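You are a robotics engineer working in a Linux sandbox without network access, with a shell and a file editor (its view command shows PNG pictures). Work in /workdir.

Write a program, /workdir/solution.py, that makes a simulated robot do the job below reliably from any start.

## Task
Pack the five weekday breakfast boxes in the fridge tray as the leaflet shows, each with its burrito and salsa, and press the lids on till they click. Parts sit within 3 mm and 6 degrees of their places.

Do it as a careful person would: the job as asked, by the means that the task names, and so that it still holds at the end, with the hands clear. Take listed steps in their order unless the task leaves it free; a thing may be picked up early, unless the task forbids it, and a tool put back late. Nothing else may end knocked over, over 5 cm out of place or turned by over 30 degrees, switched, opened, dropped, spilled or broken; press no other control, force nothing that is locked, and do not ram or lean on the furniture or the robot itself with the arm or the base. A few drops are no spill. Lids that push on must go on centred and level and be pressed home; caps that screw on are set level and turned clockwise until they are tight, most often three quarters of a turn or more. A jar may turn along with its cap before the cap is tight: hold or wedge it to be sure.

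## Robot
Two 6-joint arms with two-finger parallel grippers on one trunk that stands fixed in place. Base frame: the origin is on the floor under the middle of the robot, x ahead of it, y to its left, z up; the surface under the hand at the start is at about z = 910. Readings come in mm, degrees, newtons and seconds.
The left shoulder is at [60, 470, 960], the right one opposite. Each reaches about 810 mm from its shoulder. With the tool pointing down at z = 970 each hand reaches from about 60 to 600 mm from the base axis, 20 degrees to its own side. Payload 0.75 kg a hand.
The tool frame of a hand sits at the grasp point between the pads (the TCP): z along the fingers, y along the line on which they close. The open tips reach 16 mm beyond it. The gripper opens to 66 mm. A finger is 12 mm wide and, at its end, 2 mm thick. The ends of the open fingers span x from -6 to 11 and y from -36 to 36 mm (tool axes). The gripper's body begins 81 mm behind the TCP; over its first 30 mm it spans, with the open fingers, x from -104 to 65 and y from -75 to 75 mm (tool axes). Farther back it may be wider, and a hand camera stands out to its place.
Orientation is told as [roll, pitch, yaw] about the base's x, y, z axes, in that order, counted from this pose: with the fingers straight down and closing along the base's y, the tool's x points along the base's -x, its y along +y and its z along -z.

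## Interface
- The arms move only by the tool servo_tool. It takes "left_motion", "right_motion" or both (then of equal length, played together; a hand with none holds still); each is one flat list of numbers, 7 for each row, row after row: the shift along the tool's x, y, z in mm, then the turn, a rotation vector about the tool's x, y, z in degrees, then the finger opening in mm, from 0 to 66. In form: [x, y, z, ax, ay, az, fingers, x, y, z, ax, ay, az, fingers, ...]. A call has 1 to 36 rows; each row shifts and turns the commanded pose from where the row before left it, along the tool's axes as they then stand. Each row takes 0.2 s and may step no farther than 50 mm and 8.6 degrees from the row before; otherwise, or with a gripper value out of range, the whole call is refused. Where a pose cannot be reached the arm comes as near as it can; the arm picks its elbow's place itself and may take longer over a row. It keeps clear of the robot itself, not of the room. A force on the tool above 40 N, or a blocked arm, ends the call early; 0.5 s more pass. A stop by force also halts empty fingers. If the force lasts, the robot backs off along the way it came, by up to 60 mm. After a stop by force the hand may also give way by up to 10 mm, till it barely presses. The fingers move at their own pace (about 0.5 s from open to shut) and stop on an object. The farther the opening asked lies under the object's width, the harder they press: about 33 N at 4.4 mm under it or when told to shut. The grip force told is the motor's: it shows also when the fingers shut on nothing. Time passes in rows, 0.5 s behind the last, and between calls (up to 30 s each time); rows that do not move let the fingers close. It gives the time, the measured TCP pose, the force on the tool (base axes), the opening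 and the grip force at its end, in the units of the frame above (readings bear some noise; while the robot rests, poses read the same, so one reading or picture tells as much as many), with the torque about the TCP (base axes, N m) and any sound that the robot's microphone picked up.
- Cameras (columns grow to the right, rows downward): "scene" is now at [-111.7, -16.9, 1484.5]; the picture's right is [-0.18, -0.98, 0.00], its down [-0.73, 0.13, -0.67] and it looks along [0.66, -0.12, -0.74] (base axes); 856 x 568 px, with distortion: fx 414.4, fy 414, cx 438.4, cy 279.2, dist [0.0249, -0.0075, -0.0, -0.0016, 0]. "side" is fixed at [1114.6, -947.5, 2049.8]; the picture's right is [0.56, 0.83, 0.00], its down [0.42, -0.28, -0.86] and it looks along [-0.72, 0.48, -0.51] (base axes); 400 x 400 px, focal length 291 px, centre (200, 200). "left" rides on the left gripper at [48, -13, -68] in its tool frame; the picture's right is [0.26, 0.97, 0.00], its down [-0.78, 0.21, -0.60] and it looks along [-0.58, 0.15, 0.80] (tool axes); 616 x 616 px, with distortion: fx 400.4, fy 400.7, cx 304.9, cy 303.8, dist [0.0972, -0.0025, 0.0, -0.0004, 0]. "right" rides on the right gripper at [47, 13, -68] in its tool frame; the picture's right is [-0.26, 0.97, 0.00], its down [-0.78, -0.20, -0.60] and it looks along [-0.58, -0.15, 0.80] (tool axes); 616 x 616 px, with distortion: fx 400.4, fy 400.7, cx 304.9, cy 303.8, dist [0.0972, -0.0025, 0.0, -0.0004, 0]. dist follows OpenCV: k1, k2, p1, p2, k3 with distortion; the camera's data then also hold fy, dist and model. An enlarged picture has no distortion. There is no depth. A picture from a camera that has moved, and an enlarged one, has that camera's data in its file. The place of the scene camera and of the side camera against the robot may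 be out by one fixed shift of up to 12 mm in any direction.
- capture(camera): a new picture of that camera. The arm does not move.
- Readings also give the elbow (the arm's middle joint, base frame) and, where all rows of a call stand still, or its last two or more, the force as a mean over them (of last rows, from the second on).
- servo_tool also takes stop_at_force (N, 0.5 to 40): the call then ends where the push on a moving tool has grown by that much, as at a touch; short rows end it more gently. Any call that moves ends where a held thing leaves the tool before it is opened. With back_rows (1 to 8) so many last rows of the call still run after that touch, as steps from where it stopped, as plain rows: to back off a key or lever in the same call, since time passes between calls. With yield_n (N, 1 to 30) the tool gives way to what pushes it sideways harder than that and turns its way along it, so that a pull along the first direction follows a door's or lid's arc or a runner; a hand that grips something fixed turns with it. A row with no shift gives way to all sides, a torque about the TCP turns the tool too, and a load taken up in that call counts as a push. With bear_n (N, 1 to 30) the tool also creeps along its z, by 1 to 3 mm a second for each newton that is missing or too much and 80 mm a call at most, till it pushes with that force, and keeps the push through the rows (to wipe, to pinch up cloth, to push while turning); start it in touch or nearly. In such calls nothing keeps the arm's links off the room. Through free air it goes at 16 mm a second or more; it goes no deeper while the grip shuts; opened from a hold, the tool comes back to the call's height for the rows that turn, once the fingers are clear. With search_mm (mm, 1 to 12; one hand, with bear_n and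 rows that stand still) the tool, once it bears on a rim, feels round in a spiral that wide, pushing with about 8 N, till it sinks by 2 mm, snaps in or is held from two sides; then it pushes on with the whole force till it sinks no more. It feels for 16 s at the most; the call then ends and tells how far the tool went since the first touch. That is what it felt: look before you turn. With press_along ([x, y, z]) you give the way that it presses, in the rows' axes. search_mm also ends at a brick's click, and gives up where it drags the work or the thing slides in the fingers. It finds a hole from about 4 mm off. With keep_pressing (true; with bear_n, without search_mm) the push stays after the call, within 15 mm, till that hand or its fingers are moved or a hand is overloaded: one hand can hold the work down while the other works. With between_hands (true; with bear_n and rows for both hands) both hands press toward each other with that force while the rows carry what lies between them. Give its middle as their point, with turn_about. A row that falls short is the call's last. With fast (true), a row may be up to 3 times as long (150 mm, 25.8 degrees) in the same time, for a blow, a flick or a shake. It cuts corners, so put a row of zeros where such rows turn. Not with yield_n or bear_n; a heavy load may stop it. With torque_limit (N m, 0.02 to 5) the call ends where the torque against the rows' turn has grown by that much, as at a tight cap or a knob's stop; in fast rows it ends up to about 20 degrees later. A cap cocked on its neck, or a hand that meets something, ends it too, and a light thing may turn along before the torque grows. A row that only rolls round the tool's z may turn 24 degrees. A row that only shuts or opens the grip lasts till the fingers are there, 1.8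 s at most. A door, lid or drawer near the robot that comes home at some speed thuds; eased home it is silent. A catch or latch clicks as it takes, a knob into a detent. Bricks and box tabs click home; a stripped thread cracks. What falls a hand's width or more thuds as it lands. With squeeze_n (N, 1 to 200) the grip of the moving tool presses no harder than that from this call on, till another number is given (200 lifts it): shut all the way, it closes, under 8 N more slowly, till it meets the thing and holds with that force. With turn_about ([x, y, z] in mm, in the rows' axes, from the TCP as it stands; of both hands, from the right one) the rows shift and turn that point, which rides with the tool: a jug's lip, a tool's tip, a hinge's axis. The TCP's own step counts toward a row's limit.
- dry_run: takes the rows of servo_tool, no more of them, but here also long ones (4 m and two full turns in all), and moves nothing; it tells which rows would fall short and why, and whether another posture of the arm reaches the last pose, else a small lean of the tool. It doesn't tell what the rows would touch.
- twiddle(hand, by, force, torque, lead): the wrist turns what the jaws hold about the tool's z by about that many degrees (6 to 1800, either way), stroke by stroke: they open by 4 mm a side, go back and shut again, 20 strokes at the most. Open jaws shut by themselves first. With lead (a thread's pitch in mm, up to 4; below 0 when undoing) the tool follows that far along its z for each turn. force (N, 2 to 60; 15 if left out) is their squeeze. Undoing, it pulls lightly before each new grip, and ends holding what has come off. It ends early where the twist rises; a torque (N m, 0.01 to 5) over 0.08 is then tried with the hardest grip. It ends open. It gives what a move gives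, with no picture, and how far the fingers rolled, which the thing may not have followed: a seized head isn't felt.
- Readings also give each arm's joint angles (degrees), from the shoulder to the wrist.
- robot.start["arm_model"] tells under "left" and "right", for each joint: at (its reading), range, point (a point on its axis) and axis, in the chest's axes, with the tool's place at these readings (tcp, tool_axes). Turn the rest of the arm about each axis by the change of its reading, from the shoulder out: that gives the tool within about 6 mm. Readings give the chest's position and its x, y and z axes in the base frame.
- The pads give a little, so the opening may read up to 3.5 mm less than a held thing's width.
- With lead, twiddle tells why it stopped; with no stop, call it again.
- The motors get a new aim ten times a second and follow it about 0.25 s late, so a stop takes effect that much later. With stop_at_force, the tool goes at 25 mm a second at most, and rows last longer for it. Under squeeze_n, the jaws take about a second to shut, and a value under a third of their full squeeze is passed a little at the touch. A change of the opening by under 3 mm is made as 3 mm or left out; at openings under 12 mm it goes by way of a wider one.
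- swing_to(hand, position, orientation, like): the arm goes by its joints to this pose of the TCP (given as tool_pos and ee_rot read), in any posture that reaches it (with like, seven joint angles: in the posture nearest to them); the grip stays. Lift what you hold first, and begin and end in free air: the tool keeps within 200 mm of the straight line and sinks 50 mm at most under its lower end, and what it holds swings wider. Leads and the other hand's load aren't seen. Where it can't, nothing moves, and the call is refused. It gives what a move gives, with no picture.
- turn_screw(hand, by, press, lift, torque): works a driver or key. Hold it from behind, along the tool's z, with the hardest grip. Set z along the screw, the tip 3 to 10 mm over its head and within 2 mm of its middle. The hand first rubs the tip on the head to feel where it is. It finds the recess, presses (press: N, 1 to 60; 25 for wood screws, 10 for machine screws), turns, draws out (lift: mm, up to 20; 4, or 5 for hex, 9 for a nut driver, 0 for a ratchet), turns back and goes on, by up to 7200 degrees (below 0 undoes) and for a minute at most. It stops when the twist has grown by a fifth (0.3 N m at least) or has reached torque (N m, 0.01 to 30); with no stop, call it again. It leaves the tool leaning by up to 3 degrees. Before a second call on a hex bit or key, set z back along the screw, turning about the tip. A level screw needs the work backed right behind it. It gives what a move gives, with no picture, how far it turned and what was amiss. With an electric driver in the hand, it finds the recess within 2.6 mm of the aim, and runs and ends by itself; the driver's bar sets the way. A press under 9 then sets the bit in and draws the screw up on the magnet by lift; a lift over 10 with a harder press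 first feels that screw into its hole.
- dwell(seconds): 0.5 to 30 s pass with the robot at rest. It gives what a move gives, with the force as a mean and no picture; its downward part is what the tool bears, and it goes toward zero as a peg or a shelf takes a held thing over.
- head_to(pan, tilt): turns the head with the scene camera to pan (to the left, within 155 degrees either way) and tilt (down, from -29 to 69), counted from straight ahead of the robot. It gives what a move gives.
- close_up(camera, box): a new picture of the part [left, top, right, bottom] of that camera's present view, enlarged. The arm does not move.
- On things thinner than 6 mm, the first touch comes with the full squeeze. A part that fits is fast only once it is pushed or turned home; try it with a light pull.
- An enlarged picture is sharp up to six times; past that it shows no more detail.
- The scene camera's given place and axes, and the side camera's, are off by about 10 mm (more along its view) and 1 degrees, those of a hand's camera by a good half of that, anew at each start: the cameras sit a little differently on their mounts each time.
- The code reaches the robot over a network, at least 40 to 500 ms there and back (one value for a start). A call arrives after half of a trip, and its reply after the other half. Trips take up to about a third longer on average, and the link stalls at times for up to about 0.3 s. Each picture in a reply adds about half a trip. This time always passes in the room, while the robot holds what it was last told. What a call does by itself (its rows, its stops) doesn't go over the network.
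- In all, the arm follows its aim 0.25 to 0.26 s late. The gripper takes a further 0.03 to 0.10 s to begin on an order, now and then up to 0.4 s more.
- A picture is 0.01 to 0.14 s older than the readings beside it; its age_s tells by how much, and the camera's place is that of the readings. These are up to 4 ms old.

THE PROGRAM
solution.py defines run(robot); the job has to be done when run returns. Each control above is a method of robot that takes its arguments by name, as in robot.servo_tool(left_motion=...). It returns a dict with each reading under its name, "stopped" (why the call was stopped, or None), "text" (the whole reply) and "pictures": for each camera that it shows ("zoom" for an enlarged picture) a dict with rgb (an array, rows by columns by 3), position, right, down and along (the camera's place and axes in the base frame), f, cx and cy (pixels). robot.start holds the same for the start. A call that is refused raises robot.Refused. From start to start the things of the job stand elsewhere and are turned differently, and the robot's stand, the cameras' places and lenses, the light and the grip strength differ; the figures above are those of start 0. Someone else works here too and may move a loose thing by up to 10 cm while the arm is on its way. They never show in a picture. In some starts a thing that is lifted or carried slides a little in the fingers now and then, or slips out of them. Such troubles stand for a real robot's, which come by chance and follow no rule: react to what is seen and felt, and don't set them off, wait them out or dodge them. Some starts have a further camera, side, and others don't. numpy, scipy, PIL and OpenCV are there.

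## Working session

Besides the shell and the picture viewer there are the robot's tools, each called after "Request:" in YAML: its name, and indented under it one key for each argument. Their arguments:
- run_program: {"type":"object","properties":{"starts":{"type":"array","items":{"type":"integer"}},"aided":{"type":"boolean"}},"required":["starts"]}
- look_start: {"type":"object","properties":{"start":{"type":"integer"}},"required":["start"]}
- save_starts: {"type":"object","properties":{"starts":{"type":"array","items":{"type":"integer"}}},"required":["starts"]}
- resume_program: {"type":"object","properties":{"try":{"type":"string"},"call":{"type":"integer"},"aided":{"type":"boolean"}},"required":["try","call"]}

Start 0 reads:
t: 0.0
left_tool_pos: [396.6, 470.9, 1116.6]
left_ee_rot: [0.0, 0.8, 0.0]
left_ft_force: [-0.3, 0.0, -1.0]
left_moment: [-0.02, 0.02, 0.01]
left_opening: 66.0
left_grip_force: 0.1
left_joint angles: [-0.1, -2.9, 0.0, 82.6, 0.0, 101.2, -0.2]
left_elbow: [103.9, 470.1, 1263.0]
right_tool_pos: [302.9, -288.4, 1122.6]
right_ee_rot: [-0.3, 0.6, 0.1]
right_ft_force: [-0.1, 0.3, 0.6]
right_moment: [0.0, 0.01, 0.02]
right_opening: 66.0
right_grip_force: 0.1
right_joint angles: [36.7, -9.1, 0.0, 88.2, 0.1, 101.6, 36.6]
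right_elbow: [68.9, -463.0, 1265.9]
chest position: [-0.1, -0.1, 960.0]
chest axes: [[1.0, 0.0, 0.0], [0.0, 1.0, 0.0], [0.0, 0.0, 1.0]]
head pan, tilt: [-10.1, 48.1]
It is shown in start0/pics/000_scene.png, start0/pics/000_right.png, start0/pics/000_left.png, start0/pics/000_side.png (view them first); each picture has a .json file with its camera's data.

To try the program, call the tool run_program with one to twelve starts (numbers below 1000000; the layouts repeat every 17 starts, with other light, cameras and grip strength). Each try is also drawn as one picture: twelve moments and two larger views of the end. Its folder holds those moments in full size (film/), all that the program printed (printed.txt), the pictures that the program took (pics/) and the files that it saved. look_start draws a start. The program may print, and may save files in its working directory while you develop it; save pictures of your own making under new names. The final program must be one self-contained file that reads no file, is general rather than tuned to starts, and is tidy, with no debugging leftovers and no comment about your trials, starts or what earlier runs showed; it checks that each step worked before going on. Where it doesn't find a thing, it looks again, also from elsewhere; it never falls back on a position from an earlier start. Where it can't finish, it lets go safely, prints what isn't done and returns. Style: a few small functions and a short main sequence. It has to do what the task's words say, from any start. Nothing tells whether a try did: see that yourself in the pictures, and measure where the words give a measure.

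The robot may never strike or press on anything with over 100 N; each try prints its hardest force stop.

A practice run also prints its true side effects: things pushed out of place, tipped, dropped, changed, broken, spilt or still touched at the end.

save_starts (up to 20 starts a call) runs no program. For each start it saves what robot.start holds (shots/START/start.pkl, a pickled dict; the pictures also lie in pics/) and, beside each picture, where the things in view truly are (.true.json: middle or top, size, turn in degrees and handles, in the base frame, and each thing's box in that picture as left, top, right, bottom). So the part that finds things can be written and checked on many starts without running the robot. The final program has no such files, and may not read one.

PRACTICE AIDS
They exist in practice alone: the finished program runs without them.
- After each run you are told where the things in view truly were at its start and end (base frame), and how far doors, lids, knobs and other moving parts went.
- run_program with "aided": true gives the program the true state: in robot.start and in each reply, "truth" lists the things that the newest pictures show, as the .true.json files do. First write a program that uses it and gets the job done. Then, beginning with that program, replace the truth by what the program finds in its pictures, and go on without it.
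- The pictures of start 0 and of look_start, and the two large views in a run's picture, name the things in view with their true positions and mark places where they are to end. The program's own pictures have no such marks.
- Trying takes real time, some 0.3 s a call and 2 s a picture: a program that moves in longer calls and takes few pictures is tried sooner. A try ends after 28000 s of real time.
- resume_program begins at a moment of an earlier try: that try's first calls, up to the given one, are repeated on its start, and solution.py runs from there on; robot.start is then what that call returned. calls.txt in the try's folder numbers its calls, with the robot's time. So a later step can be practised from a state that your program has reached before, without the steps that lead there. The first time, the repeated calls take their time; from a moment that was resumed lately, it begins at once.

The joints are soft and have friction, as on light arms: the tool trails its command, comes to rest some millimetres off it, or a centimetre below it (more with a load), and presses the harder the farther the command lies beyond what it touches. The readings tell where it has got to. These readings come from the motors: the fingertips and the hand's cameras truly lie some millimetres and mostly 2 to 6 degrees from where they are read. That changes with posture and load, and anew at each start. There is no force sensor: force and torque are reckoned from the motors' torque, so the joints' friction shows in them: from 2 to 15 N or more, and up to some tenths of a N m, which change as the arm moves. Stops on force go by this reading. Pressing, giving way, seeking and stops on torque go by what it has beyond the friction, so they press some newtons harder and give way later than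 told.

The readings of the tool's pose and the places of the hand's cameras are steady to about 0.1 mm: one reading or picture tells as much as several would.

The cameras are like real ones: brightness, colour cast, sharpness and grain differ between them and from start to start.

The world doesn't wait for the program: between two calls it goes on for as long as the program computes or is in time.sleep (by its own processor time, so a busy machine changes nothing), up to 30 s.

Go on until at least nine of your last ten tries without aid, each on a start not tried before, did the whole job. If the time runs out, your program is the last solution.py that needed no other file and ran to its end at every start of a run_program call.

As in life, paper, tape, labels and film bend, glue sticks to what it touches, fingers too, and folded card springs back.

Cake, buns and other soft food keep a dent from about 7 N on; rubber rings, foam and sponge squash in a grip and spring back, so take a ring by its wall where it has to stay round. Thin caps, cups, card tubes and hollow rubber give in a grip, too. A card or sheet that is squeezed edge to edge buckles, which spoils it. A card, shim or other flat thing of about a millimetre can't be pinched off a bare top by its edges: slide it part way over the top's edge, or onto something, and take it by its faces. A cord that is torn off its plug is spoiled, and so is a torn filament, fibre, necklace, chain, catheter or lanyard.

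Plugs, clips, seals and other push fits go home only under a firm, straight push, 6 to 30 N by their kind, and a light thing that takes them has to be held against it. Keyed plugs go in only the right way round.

```bash
cd /workdir; ls -laR . | head -50; cat start0/pics/*.json; nproc; free -g; python3 -c "import cv2, scipy, numpy, sys; print(cv2.__version__, scipy.__version__, numpy.__version__, sys.version)"; pip list 2>/dev/null
```

```text
.:
total 16
drwxr-xr-x  4 agent agent 4096 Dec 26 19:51 .
drwxr-xr-x 22 root  root  4096 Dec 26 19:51 ..
drwxr-xr-x  2 agent agent 4096 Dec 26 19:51 pics
drwxr-xr-x  3 agent agent 4096 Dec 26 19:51 start0

./pics:
total 8
drwxr-xr-x 2 agent agent 4096 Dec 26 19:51 .
drwxr-xr-x 4 agent agent 4096 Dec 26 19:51 ..

./start0:
total 12
drwxr-xr-x 3 agent agent 4096 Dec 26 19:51 .
drwxr-xr-x 4 agent agent 4096 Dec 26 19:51 ..
drwxr-xr-x 2 agent agent 4096 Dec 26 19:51 pics

./start0/pics:
total 1892
drwxr-xr-x 2 agent agent   4096 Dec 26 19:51 .
drwxr-xr-x 3 agent agent   4096 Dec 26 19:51 ..
-rw-r--r-- 1 agent agent    271 Jan  1  1970 000_left.json
-rw-r--r-- 1 agent agent 482450 Jan  1  1970 000_left.png
-rw-r--r-- 1 agent agent    274 Jan  1  1970 000_right.json
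-rw-r--r-- 1 agent agent 519690 Jan  1  1970 000_right.png
-rw-r--r-- 1 agent agent    274 Jan  1  1970 000_scene.json
-rw-r--r-- 1 agent agent 674902 Jan  1  1970 000_scene.png
-rw-r--r-- 1 agent agent    196 Jan  1  1970 000_side.json
-rw-r--r-- 1 agent agent 231156 Jan  1  1970 000_side.png
{"position": [350.6, 458.1, 1184.7], "right": [-0.2567, 0.9665, 0.0041], "down": [0.7833, 0.2057, 0.5866], "along": [0.5661, 0.1538, -0.8099], "f": 400.4, "cx": 304.9, "cy": 303.8, "fy": 400.7, "dist": [0.0972, -0.0025, 0.0, -0.0004, 0], "model": "radial", "age_s": 0.04}{"position": [256.3, -275.6, 1191.4], "right": [0.2533, 0.9674, -0.0069], "down": [0.7816, -0.2004, 0.5906], "along": [0.5699, -0.155, -0.8069], "f": 400.4, "cx": 304.9, "cy": 303.8, "fy": 400.7, "dist": [0.0972, -0.0025, 0.0, -0.0004, 0], "model": "radial", "age_s": 0.039}{"position": [-111.7, -16.9, 1484.5], "right": [-0.1752, -0.9845, 0.0], "down": [-0.7329, 0.1304, -0.6677], "along": [0.6573, -0.117, -0.7445], "f": 414.4, "cx": 438.4, "cy": 279.2, "fy": 414.0, "dist": [0.0249, -0.0075, -0.0, -0.0016, 0], "model": "radial", "age_s": 0.042}{"position": [1114.6, -947.5, 2049.8], "right": [0.5562, 0.8311, 0.0], "down": [0.4207, -0.2815, -0.8624], "along": [-0.7167, 0.4797, -0.5062], "f": 290.7, "cx": 200.0, "cy": 200.0, "age_s": 0.03}2
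               total        used        free      shared  buff/cache   available
Mem:               3           0           3           0           0           3
Swap:              0           0           0
4.12.0 1.16.1 2.3.5 3.13.15 (main, Aug  5 2026, 12:25:43) [GCC 15.3.0]
```

View /workdir/start0/pics/000_scene.png

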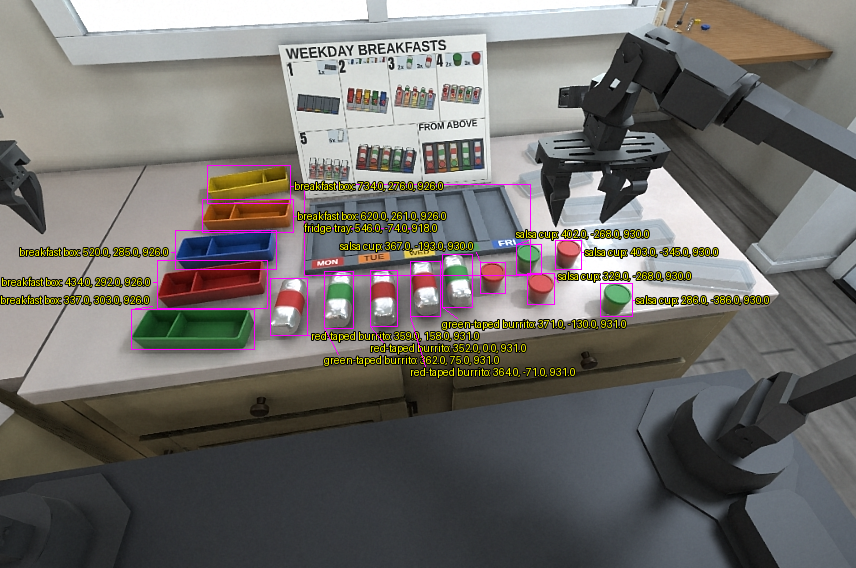

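View /workdir/start0/pics/000_right.png

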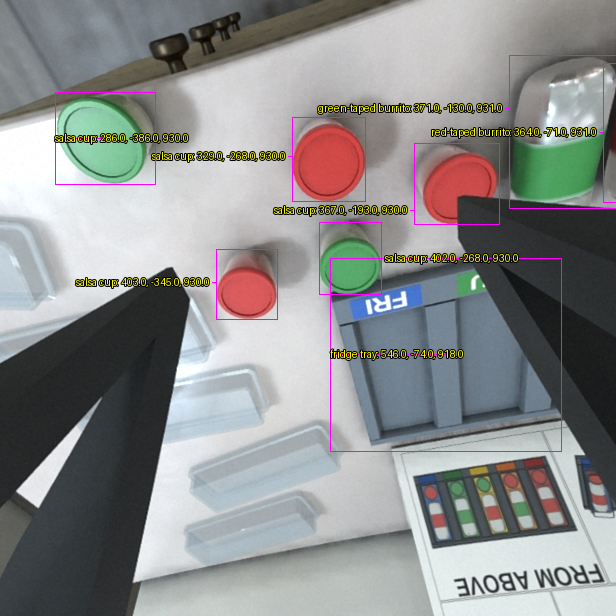

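View /workdir/start0/pics/000_left.png

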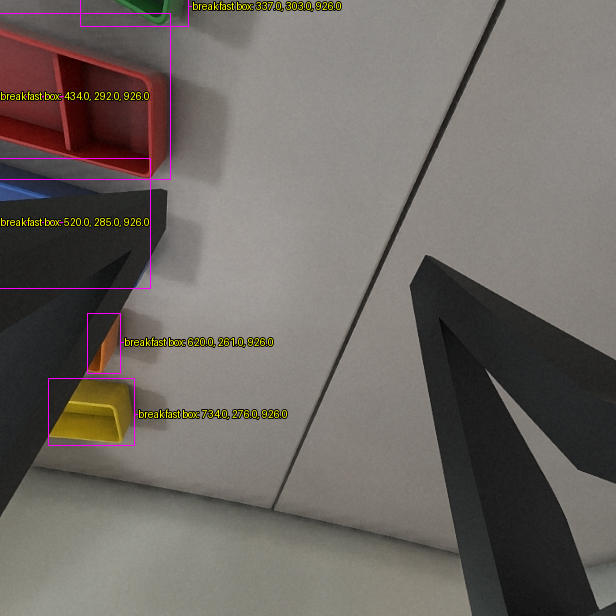

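View /workdir/start0/pics/000_side.png

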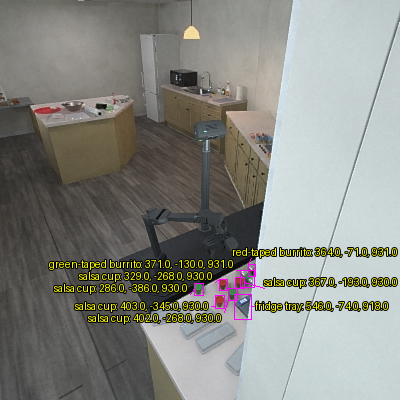

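Request:
save_starts:
  starts: [0,1,2,3,4,5,6,7,8,9,10,11,12,13,14,15,16]

```text
shots/0: start.pkl, pics/000_scene.true.json, pics/000_right.true.json, pics/000_left.true.json, pics/000_side.true.json
shots/1: start.pkl, pics/000_scene.true.json, pics/000_right.true.json, pics/000_left.true.json, pics/000_side.true.json
shots/2: start.pkl, pics/000_scene.true.json, pics/000_right.true.json, pics/000_left.true.json, pics/000_side.true.json
shots/3: start.pkl, pics/000_scene.true.json, pics/000_right.true.json, pics/000_left.true.json
shots/4: start.pkl, pics/000_scene.true.json, pics/000_right.true.json, pics/000_left.true.json, pics/000_side.true.json
shots/5: start.pkl, pics/000_scene.true.json, pics/000_right.true.json, pics/000_left.true.json, pics/000_side.true.json
shots/6: start.pkl, pics/000_scene.true.json, pics/000_right.true.json, pics/000_left.true.json
shots/7: start.pkl, pics/000_scene.true.json, pics/000_right.true.json, pics/000_left.true.json, pics/000_side.true.json
shots/8: start.pkl, pics/000_scene.true.json, pics/000_right.true.json, pics/000_left.true.json
shots/9: start.pkl, pics/000_scene.true.json, pics/000_right.true.json, pics/000_left.true.json
shots/10: start.pkl, pics/000_scene.true.json, pics/000_right.true.json, pics/000_left.true.json
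shots/11: start.pkl, pics/000_scene.true.json, pics/000_right.true.json, pics/000_left.true.json
shots/12: start.pkl, pics/000_scene.true.json, pics/000_right.true.json, pics/000_left.true.json, pics/000_side.true.json
shots/13: start.pkl, pics/000_scene.true.json, pics/000_right.true.json, pics/000_left.true.json
shots/14: start.pkl, pics/000_scene.true.json, pics/000_right.true.json, pics/000_left.true.json
shots/15: start.pkl, pics/000_scene.true.json, pics/000_right.true.json, pics/000_left.true.json
shots/16: start.pkl, pics/000_scene.true.json, pics/000_right.true.json, pics/000_left.true.json
```

```bash
cd /workdir; ls -R shots/0; cat shots/0/pics/000_scene.true.json; python3 -c "
import pickle
s=pickle.load(open('shots/0/start.pkl','rb'))
for k,v in s.items():
    if k=='pictures':
        for c,p in v.items(): print(c,{a:(b if a!='rgb' else b.shape) for a,b in p.items()})
    else: print(k,repr(v))
"
```

```text
shots/0:
pics
start.pkl

shots/0/pics:
000_left.json
000_left.png
000_left.true.json
000_right.json
000_right.png
000_right.true.json
000_scene.json
000_scene.png
000_scene.true.json
000_side.json
000_side.png
000_side.true.json
{"time_s": 0.0, "things": [{"name": "fridge tray", "centre": [546.0, -74.0, 918.0], "size": [430.0, 207.0, 15.0], "yaw": -90.0, "tilt": 0, "foot_top_z": [910.0, 925.0], "box": [304, 184, 530, 275]}, {"name": "breakfast box", "centre": [434.0, 292.0, 926.0], "size": [58.0, 166.0, 32.0], "yaw": -178.0, "tilt": 0, "foot_top_z": [910.0, 942.0], "box": [157, 260, 267, 308]}, {"name": "red-taped burrito", "centre": [359.0, 158.0, 931.0], "size": [42.0, 42.0, 102.0], "yaw": -98.0, "tilt": 90, "foot_top_z": [910.0, 952.0], "box": [270, 278, 307, 335]}, {"name": "salsa cup", "centre": [329.0, -268.0, 930.0], "size": [43.0, 43.0, 40.0],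 "yaw": 153.0, "tilt": 0, "foot_top_z": [910.0, 950.0], "box": [527, 273, 554, 304]}, {"name": "breakfast box", "centre": [620.0, 261.0, 926.0], "size": [58.0, 166.0, 32.0], "yaw": 177.0, "tilt": 0, "foot_top_z": [910.0, 942.0], "box": [202, 199, 293, 232]}, {"name": "green-taped burrito", "centre": [371.0, -130.0, 931.0], "size": [42.0, 42.0, 102.0], "yaw": -91.0, "tilt": 90, "foot_top_z": [910.0, 952.0], "box": [442, 254, 472, 307]}, {"name": "salsa cup", "centre": [367.0, -193.0, 930.0], "size": [43.0, 43.0, 40.0], "yaw": -77.0, "tilt": 0, "foot_top_z": [910.0, 950.0], "box": [480, 262, 505, 293]}, {"name": "breakfast box", "centre": [734.0, 276.0, 926.0], "size": [58.0, 166.0, 32.0], "yaw": 9.0, "tilt": 0, "foot_top_z": [910.0, 942.0], "box": [207, 165, 290, 203]}, {"name": "red-taped burrito", "centre": [352.0, 0.0, 931.0], "size": [42.0, 42.0, 102.0], "yaw": -92.0, "tilt": 90, "foot_top_z": [910.0, 952.0], "box": [370, 270, 397, 326]}, {"name": "salsa cup", "centre": [402.0, -268.0, 930.0], "size": [43.0, 43.0, 40.0], "yaw": -170.0, "tilt": 0, "foot_top_z": [910.0, 950.0], "box": [516, 244, 541, 274]}, {"name": "breakfast box", "centre": [337.0, 303.0, 926.0], "size": [58.0, 166.0, 32.0], "yaw": 171.0, "tilt": 0, "foot_top_z": [910.0, 942.0], "box": [131, 309, 254, 349]}, {"name": "green-taped burrito", "centre": [362.0, 75.0, 931.0], "size": [42.0, 42.0, 102.0], "yaw": -95.0, "tilt": 90, "foot_top_z": [910.0, 952.0], "box": [324, 271, 353, 328]}, {"name": "salsa cup", "centre": [286.0, -386.0, 930.0], "size": [43.0, 43.0, 40.0], "yaw": 150.0, "tilt": 0, "foot_top_z": [910.0, 950.0], "box": [600, 283, 632, 316]}, {"name": "breakfast box", "centre": [520.0, 285.0, 926.0], "size": [58.0, 166.0, 32.0], "yaw": 179.0, "tilt": 0, "foot_top_z": [910.0, 942.0], "box": [175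, 230, 276, 269]}, {"name": "red-taped burrito", "centre": [364.0, -71.0, 931.0], "size": [42.0, 42.0, 102.0], "yaw": -89.0, "tilt": 90, "foot_top_z": [910.0, 952.0], "box": [410, 261, 440, 316]}, {"name": "salsa cup", "centre": [403.0, -345.0, 930.0], "size": [43.0, 43.0, 40.0], "yaw": 102.0, "tilt": 0, "foot_top_z": [910.0, 950.0], "box": [555, 240, 581, 269]}]}stopped None
text 't: 0.0\nleft_tool_pos: [396.6, 470.9, 1116.6]\nleft_ee_rot: [0.0, 0.8, 0.0]\nleft_ft_force: [-0.3, 0.0, -1.0]\nleft_moment: [-0.02, 0.02, 0.01]\nleft_opening: 66.0\nleft_grip_force: 0.1\nleft_joint angles: [-0.1, -2.9, 0.0, 82.6, 0.0, 101.2, -0.2]\nleft_elbow: [103.9, 470.1, 1263.0]\nright_tool_pos: [302.9, -288.4, 1122.6]\nright_ee_rot: [-0.3, 0.6, 0.1]\nright_ft_force: [-0.1, 0.3, 0.6]\nright_moment: [0.0, 0.01, 0.02]\nright_opening: 66.0\nright_grip_force: 0.1\nright_joint angles: [36.7, -9.1, 0.0, 88.2, 0.1, 101.6, 36.6]\nright_elbow: [68.9, -463.0, 1265.9]\nchest position: [-0.1, -0.1, 960.0]\nchest axes: [[1.0, 0.0, 0.0], [0.0, 1.0, 0.0], [0.0, 0.0, 1.0]]\nhead pan, tilt: [-10.1, 48.1]'
t 0.0
left_tool_pos [396.6, 470.9, 1116.6]
left_ee_rot [0.0, 0.8, 0.0]
left_ft_force [-0.3, 0.0, -1.0]
left_moment [-0.02, 0.02, 0.01]
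left_opening 66.0
left_grip_force 0.1
left_joint angles [-0.1, -2.9, 0.0, 82.6, 0.0, 101.2, -0.2]
left_elbow [103.9, 470.1, 1263.0]
right_tool_pos [302.9, -288.4, 1122.6]
right_ee_rot [-0.3, 0.6, 0.1]
right_ft_force [-0.1, 0.3, 0.6]
right_moment [0.0, 0.01, 0.02]
right_opening 66.0
right_grip_force 0.1
right_joint angles [36.7, -9.1, 0.0, 88.2, 0.1, 101.6, 36.6]
right_elbow [68.9, -463.0, 1265.9]
chest position [-0.1, -0.1, 960.0]
chest axes [[1.0, 0.0, 0.0], [0.0, 1.0, 0.0], [0.0, 0.0, 1.0]]
head pan, tilt [-10.1, 48.1]
scene {'position': array([-111.7,  -16.9, 1484.5]), 'right': array([-0.1752, -0.9845,  0.    ]), 'down': array([-0.7329,  0.1304, -0.6677]), 'along': array([ 0.6573, -0.117 , -0.7445]), 'f': 414.4, 'cx': 438.4, 'cy': 279.2, 'fy': 414.0, 'dist': array([ 0.0249, -0.0075, -0.    , -0.0016,  0.    ]), 'model': 'radial', 'age_s': 0.042, 'rgb': (568, 856, 3)}
right {'position': array([ 256.3, -275.6, 1191.4]), 'right': array([ 0.2533,  0.9674, -0.0069]), 'down': array([ 0.7816, -0.2004,  0.5906]), 'along': array([ 0.5699, -0.155 , -0.8069]), 'f': 400.4, 'cx': 304.9, 'cy': 303.8, 'fy': 400.7, 'dist': array([ 0.0972, -0.0025,  0.    , -0.0004,  0.    ]), 'model': 'radial', 'age_s': 0.039, 'rgb': (616, 616, 3)}
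left {'position': array([ 350.6,  458.1, 1184.7]), 'right': array([-0.2567,  0.9665,  0.0041]), 'down': array([0.7833, 0.2057, 0.5866]), 'along': array([ 0.5661,  0.1538, -0.8099]), 'f': 400.4, 'cx': 304.9, 'cy': 303.8, 'fy': 400.7, 'dist': array([ 0.0972, -0.0025,  0.    , -0.0004,  0.    ]), 'model': 'radial', 'age_s': 0.04, 'rgb': (616, 616, 3)}
side {'position': array([1114.6, -947.5, 2049.8]), 'right': array([0.5562, 0.8311, 0.    ]), 'down': array([ 0.4207, -0.2815, -0.8624]), 'along': array([-0.7167,  0.4797, -0.5062]), 'f': 290.7, 'cx': 200.0, 'cy': 200.0, 'age_s': 0.03, 'rgb': (400, 400, 3)}
arm_model {'left': {'at': [-0.14, -2.88, 0.0, 82.57, 0.02, 101.16, -0.19], 'range': [[-175.0, 175.0], [-104.0, 70.0], [0.0, 0.0], [2.0, 178.0], [-175.0, 175.0], [-105.0, 126.0], [-175.0, 175.0]], 'point': [[60.0, 470.0, -48.0], [60.0, 470.0, 0.0], [60.0, 470.0, 0.0], [104.4, 470.1, 302.6], [301.2, 470.6, 338.4], [399.6, 470.8, 356.3], [398.0, 470.8, 251.5]], 'axis': [[0.0, 0.0, -1.0], [-0.0025, 1.0, 0.0], [0.0, 0.0, 0.0], [-0.0025, 1.0, 0.0], [-0.9839, -0.0024, -0.1789], [-0.0024, 1.0, -0.0003], [0.0148, 0.0004, 0.9999]], 'slides': [False, False, False, False, False, False, False], 'tcp': [396.7, 470.8, 156.6], 'tool_axes': [[-0.9999, 0.0, 0.014], [0.0, 1.0, -0.0004], [-0.014, -0.0004, -0.9999]]}, 'right': {'at': [36.71, -9.1, 0.0, 88.19, 0.09, 101.6, 36.58], 'range': [[-175.0, 175.0], [-104.0, 70.0], [0.0, 0.0], [2.0, 178.0], [-175.0, 175.0], [-105.0, 126.0], [-175.0, 175.0]], 'point': [[60.0, -470.0, -48.1], [60.0, -470.0, 0.0], [60.0, -470.0, 0.0], [69.1, -463.2, 305.6], [226.5, -345.8, 343.5], [305.3, -287.2, 362.4], [304.2, -287.8, 257.7]], 'axis': [[0.0, 0.0, 1.0], [-0.5977, 0.8017, 0.0], [0.0, 0.0, 0.0], [-0.5977, 0.8017, 0.0], [0.7872, 0.5869, 0.1893], [-0.5979, 0.8015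, 0.0015], [-0.0105, -0.006, -0.9999]], 'slides': [False, False, False, False, False, False, False], 'tcp': [303.2, -288.4, 162.7], 'tool_axes': [[-1.0, -0.0017, 0.0097], [-0.0017, 1.0, -0.006], [-0.0097, -0.006, -0.9999]]}}
```

```bash
cd /workdir; mkdir -p v; python3 -c "
import cv2, numpy as np
for g in range(0,17,6):
    ims=[cv2.imread(f'shots/{i}/pics/000_scene.png') for i in range(g,min(17,g+6))]
    print([im.shape for im in ims])
    ims=[cv2.resize(im,(856,568)) for im in ims]
    while len(ims)<6: ims.append(ims[0]*0)
    cv2.imwrite(f'v/m{g}.png',np.vstack([np.hstack(ims[i:i+2]) for i in (0,2,4)]))
"
```

```text
[(568, 856, 3), (568, 856, 3), (568, 856, 3), (568, 856, 3), (568, 856, 3), (568, 856, 3)]
[(568, 856, 3), (568, 856, 3), (568, 856, 3), (568, 856, 3), (568, 856, 3), (568, 856, 3)]
[(568, 856, 3), (568, 856, 3), (568, 856, 3), (568, 856, 3), (568, 856, 3)]
```

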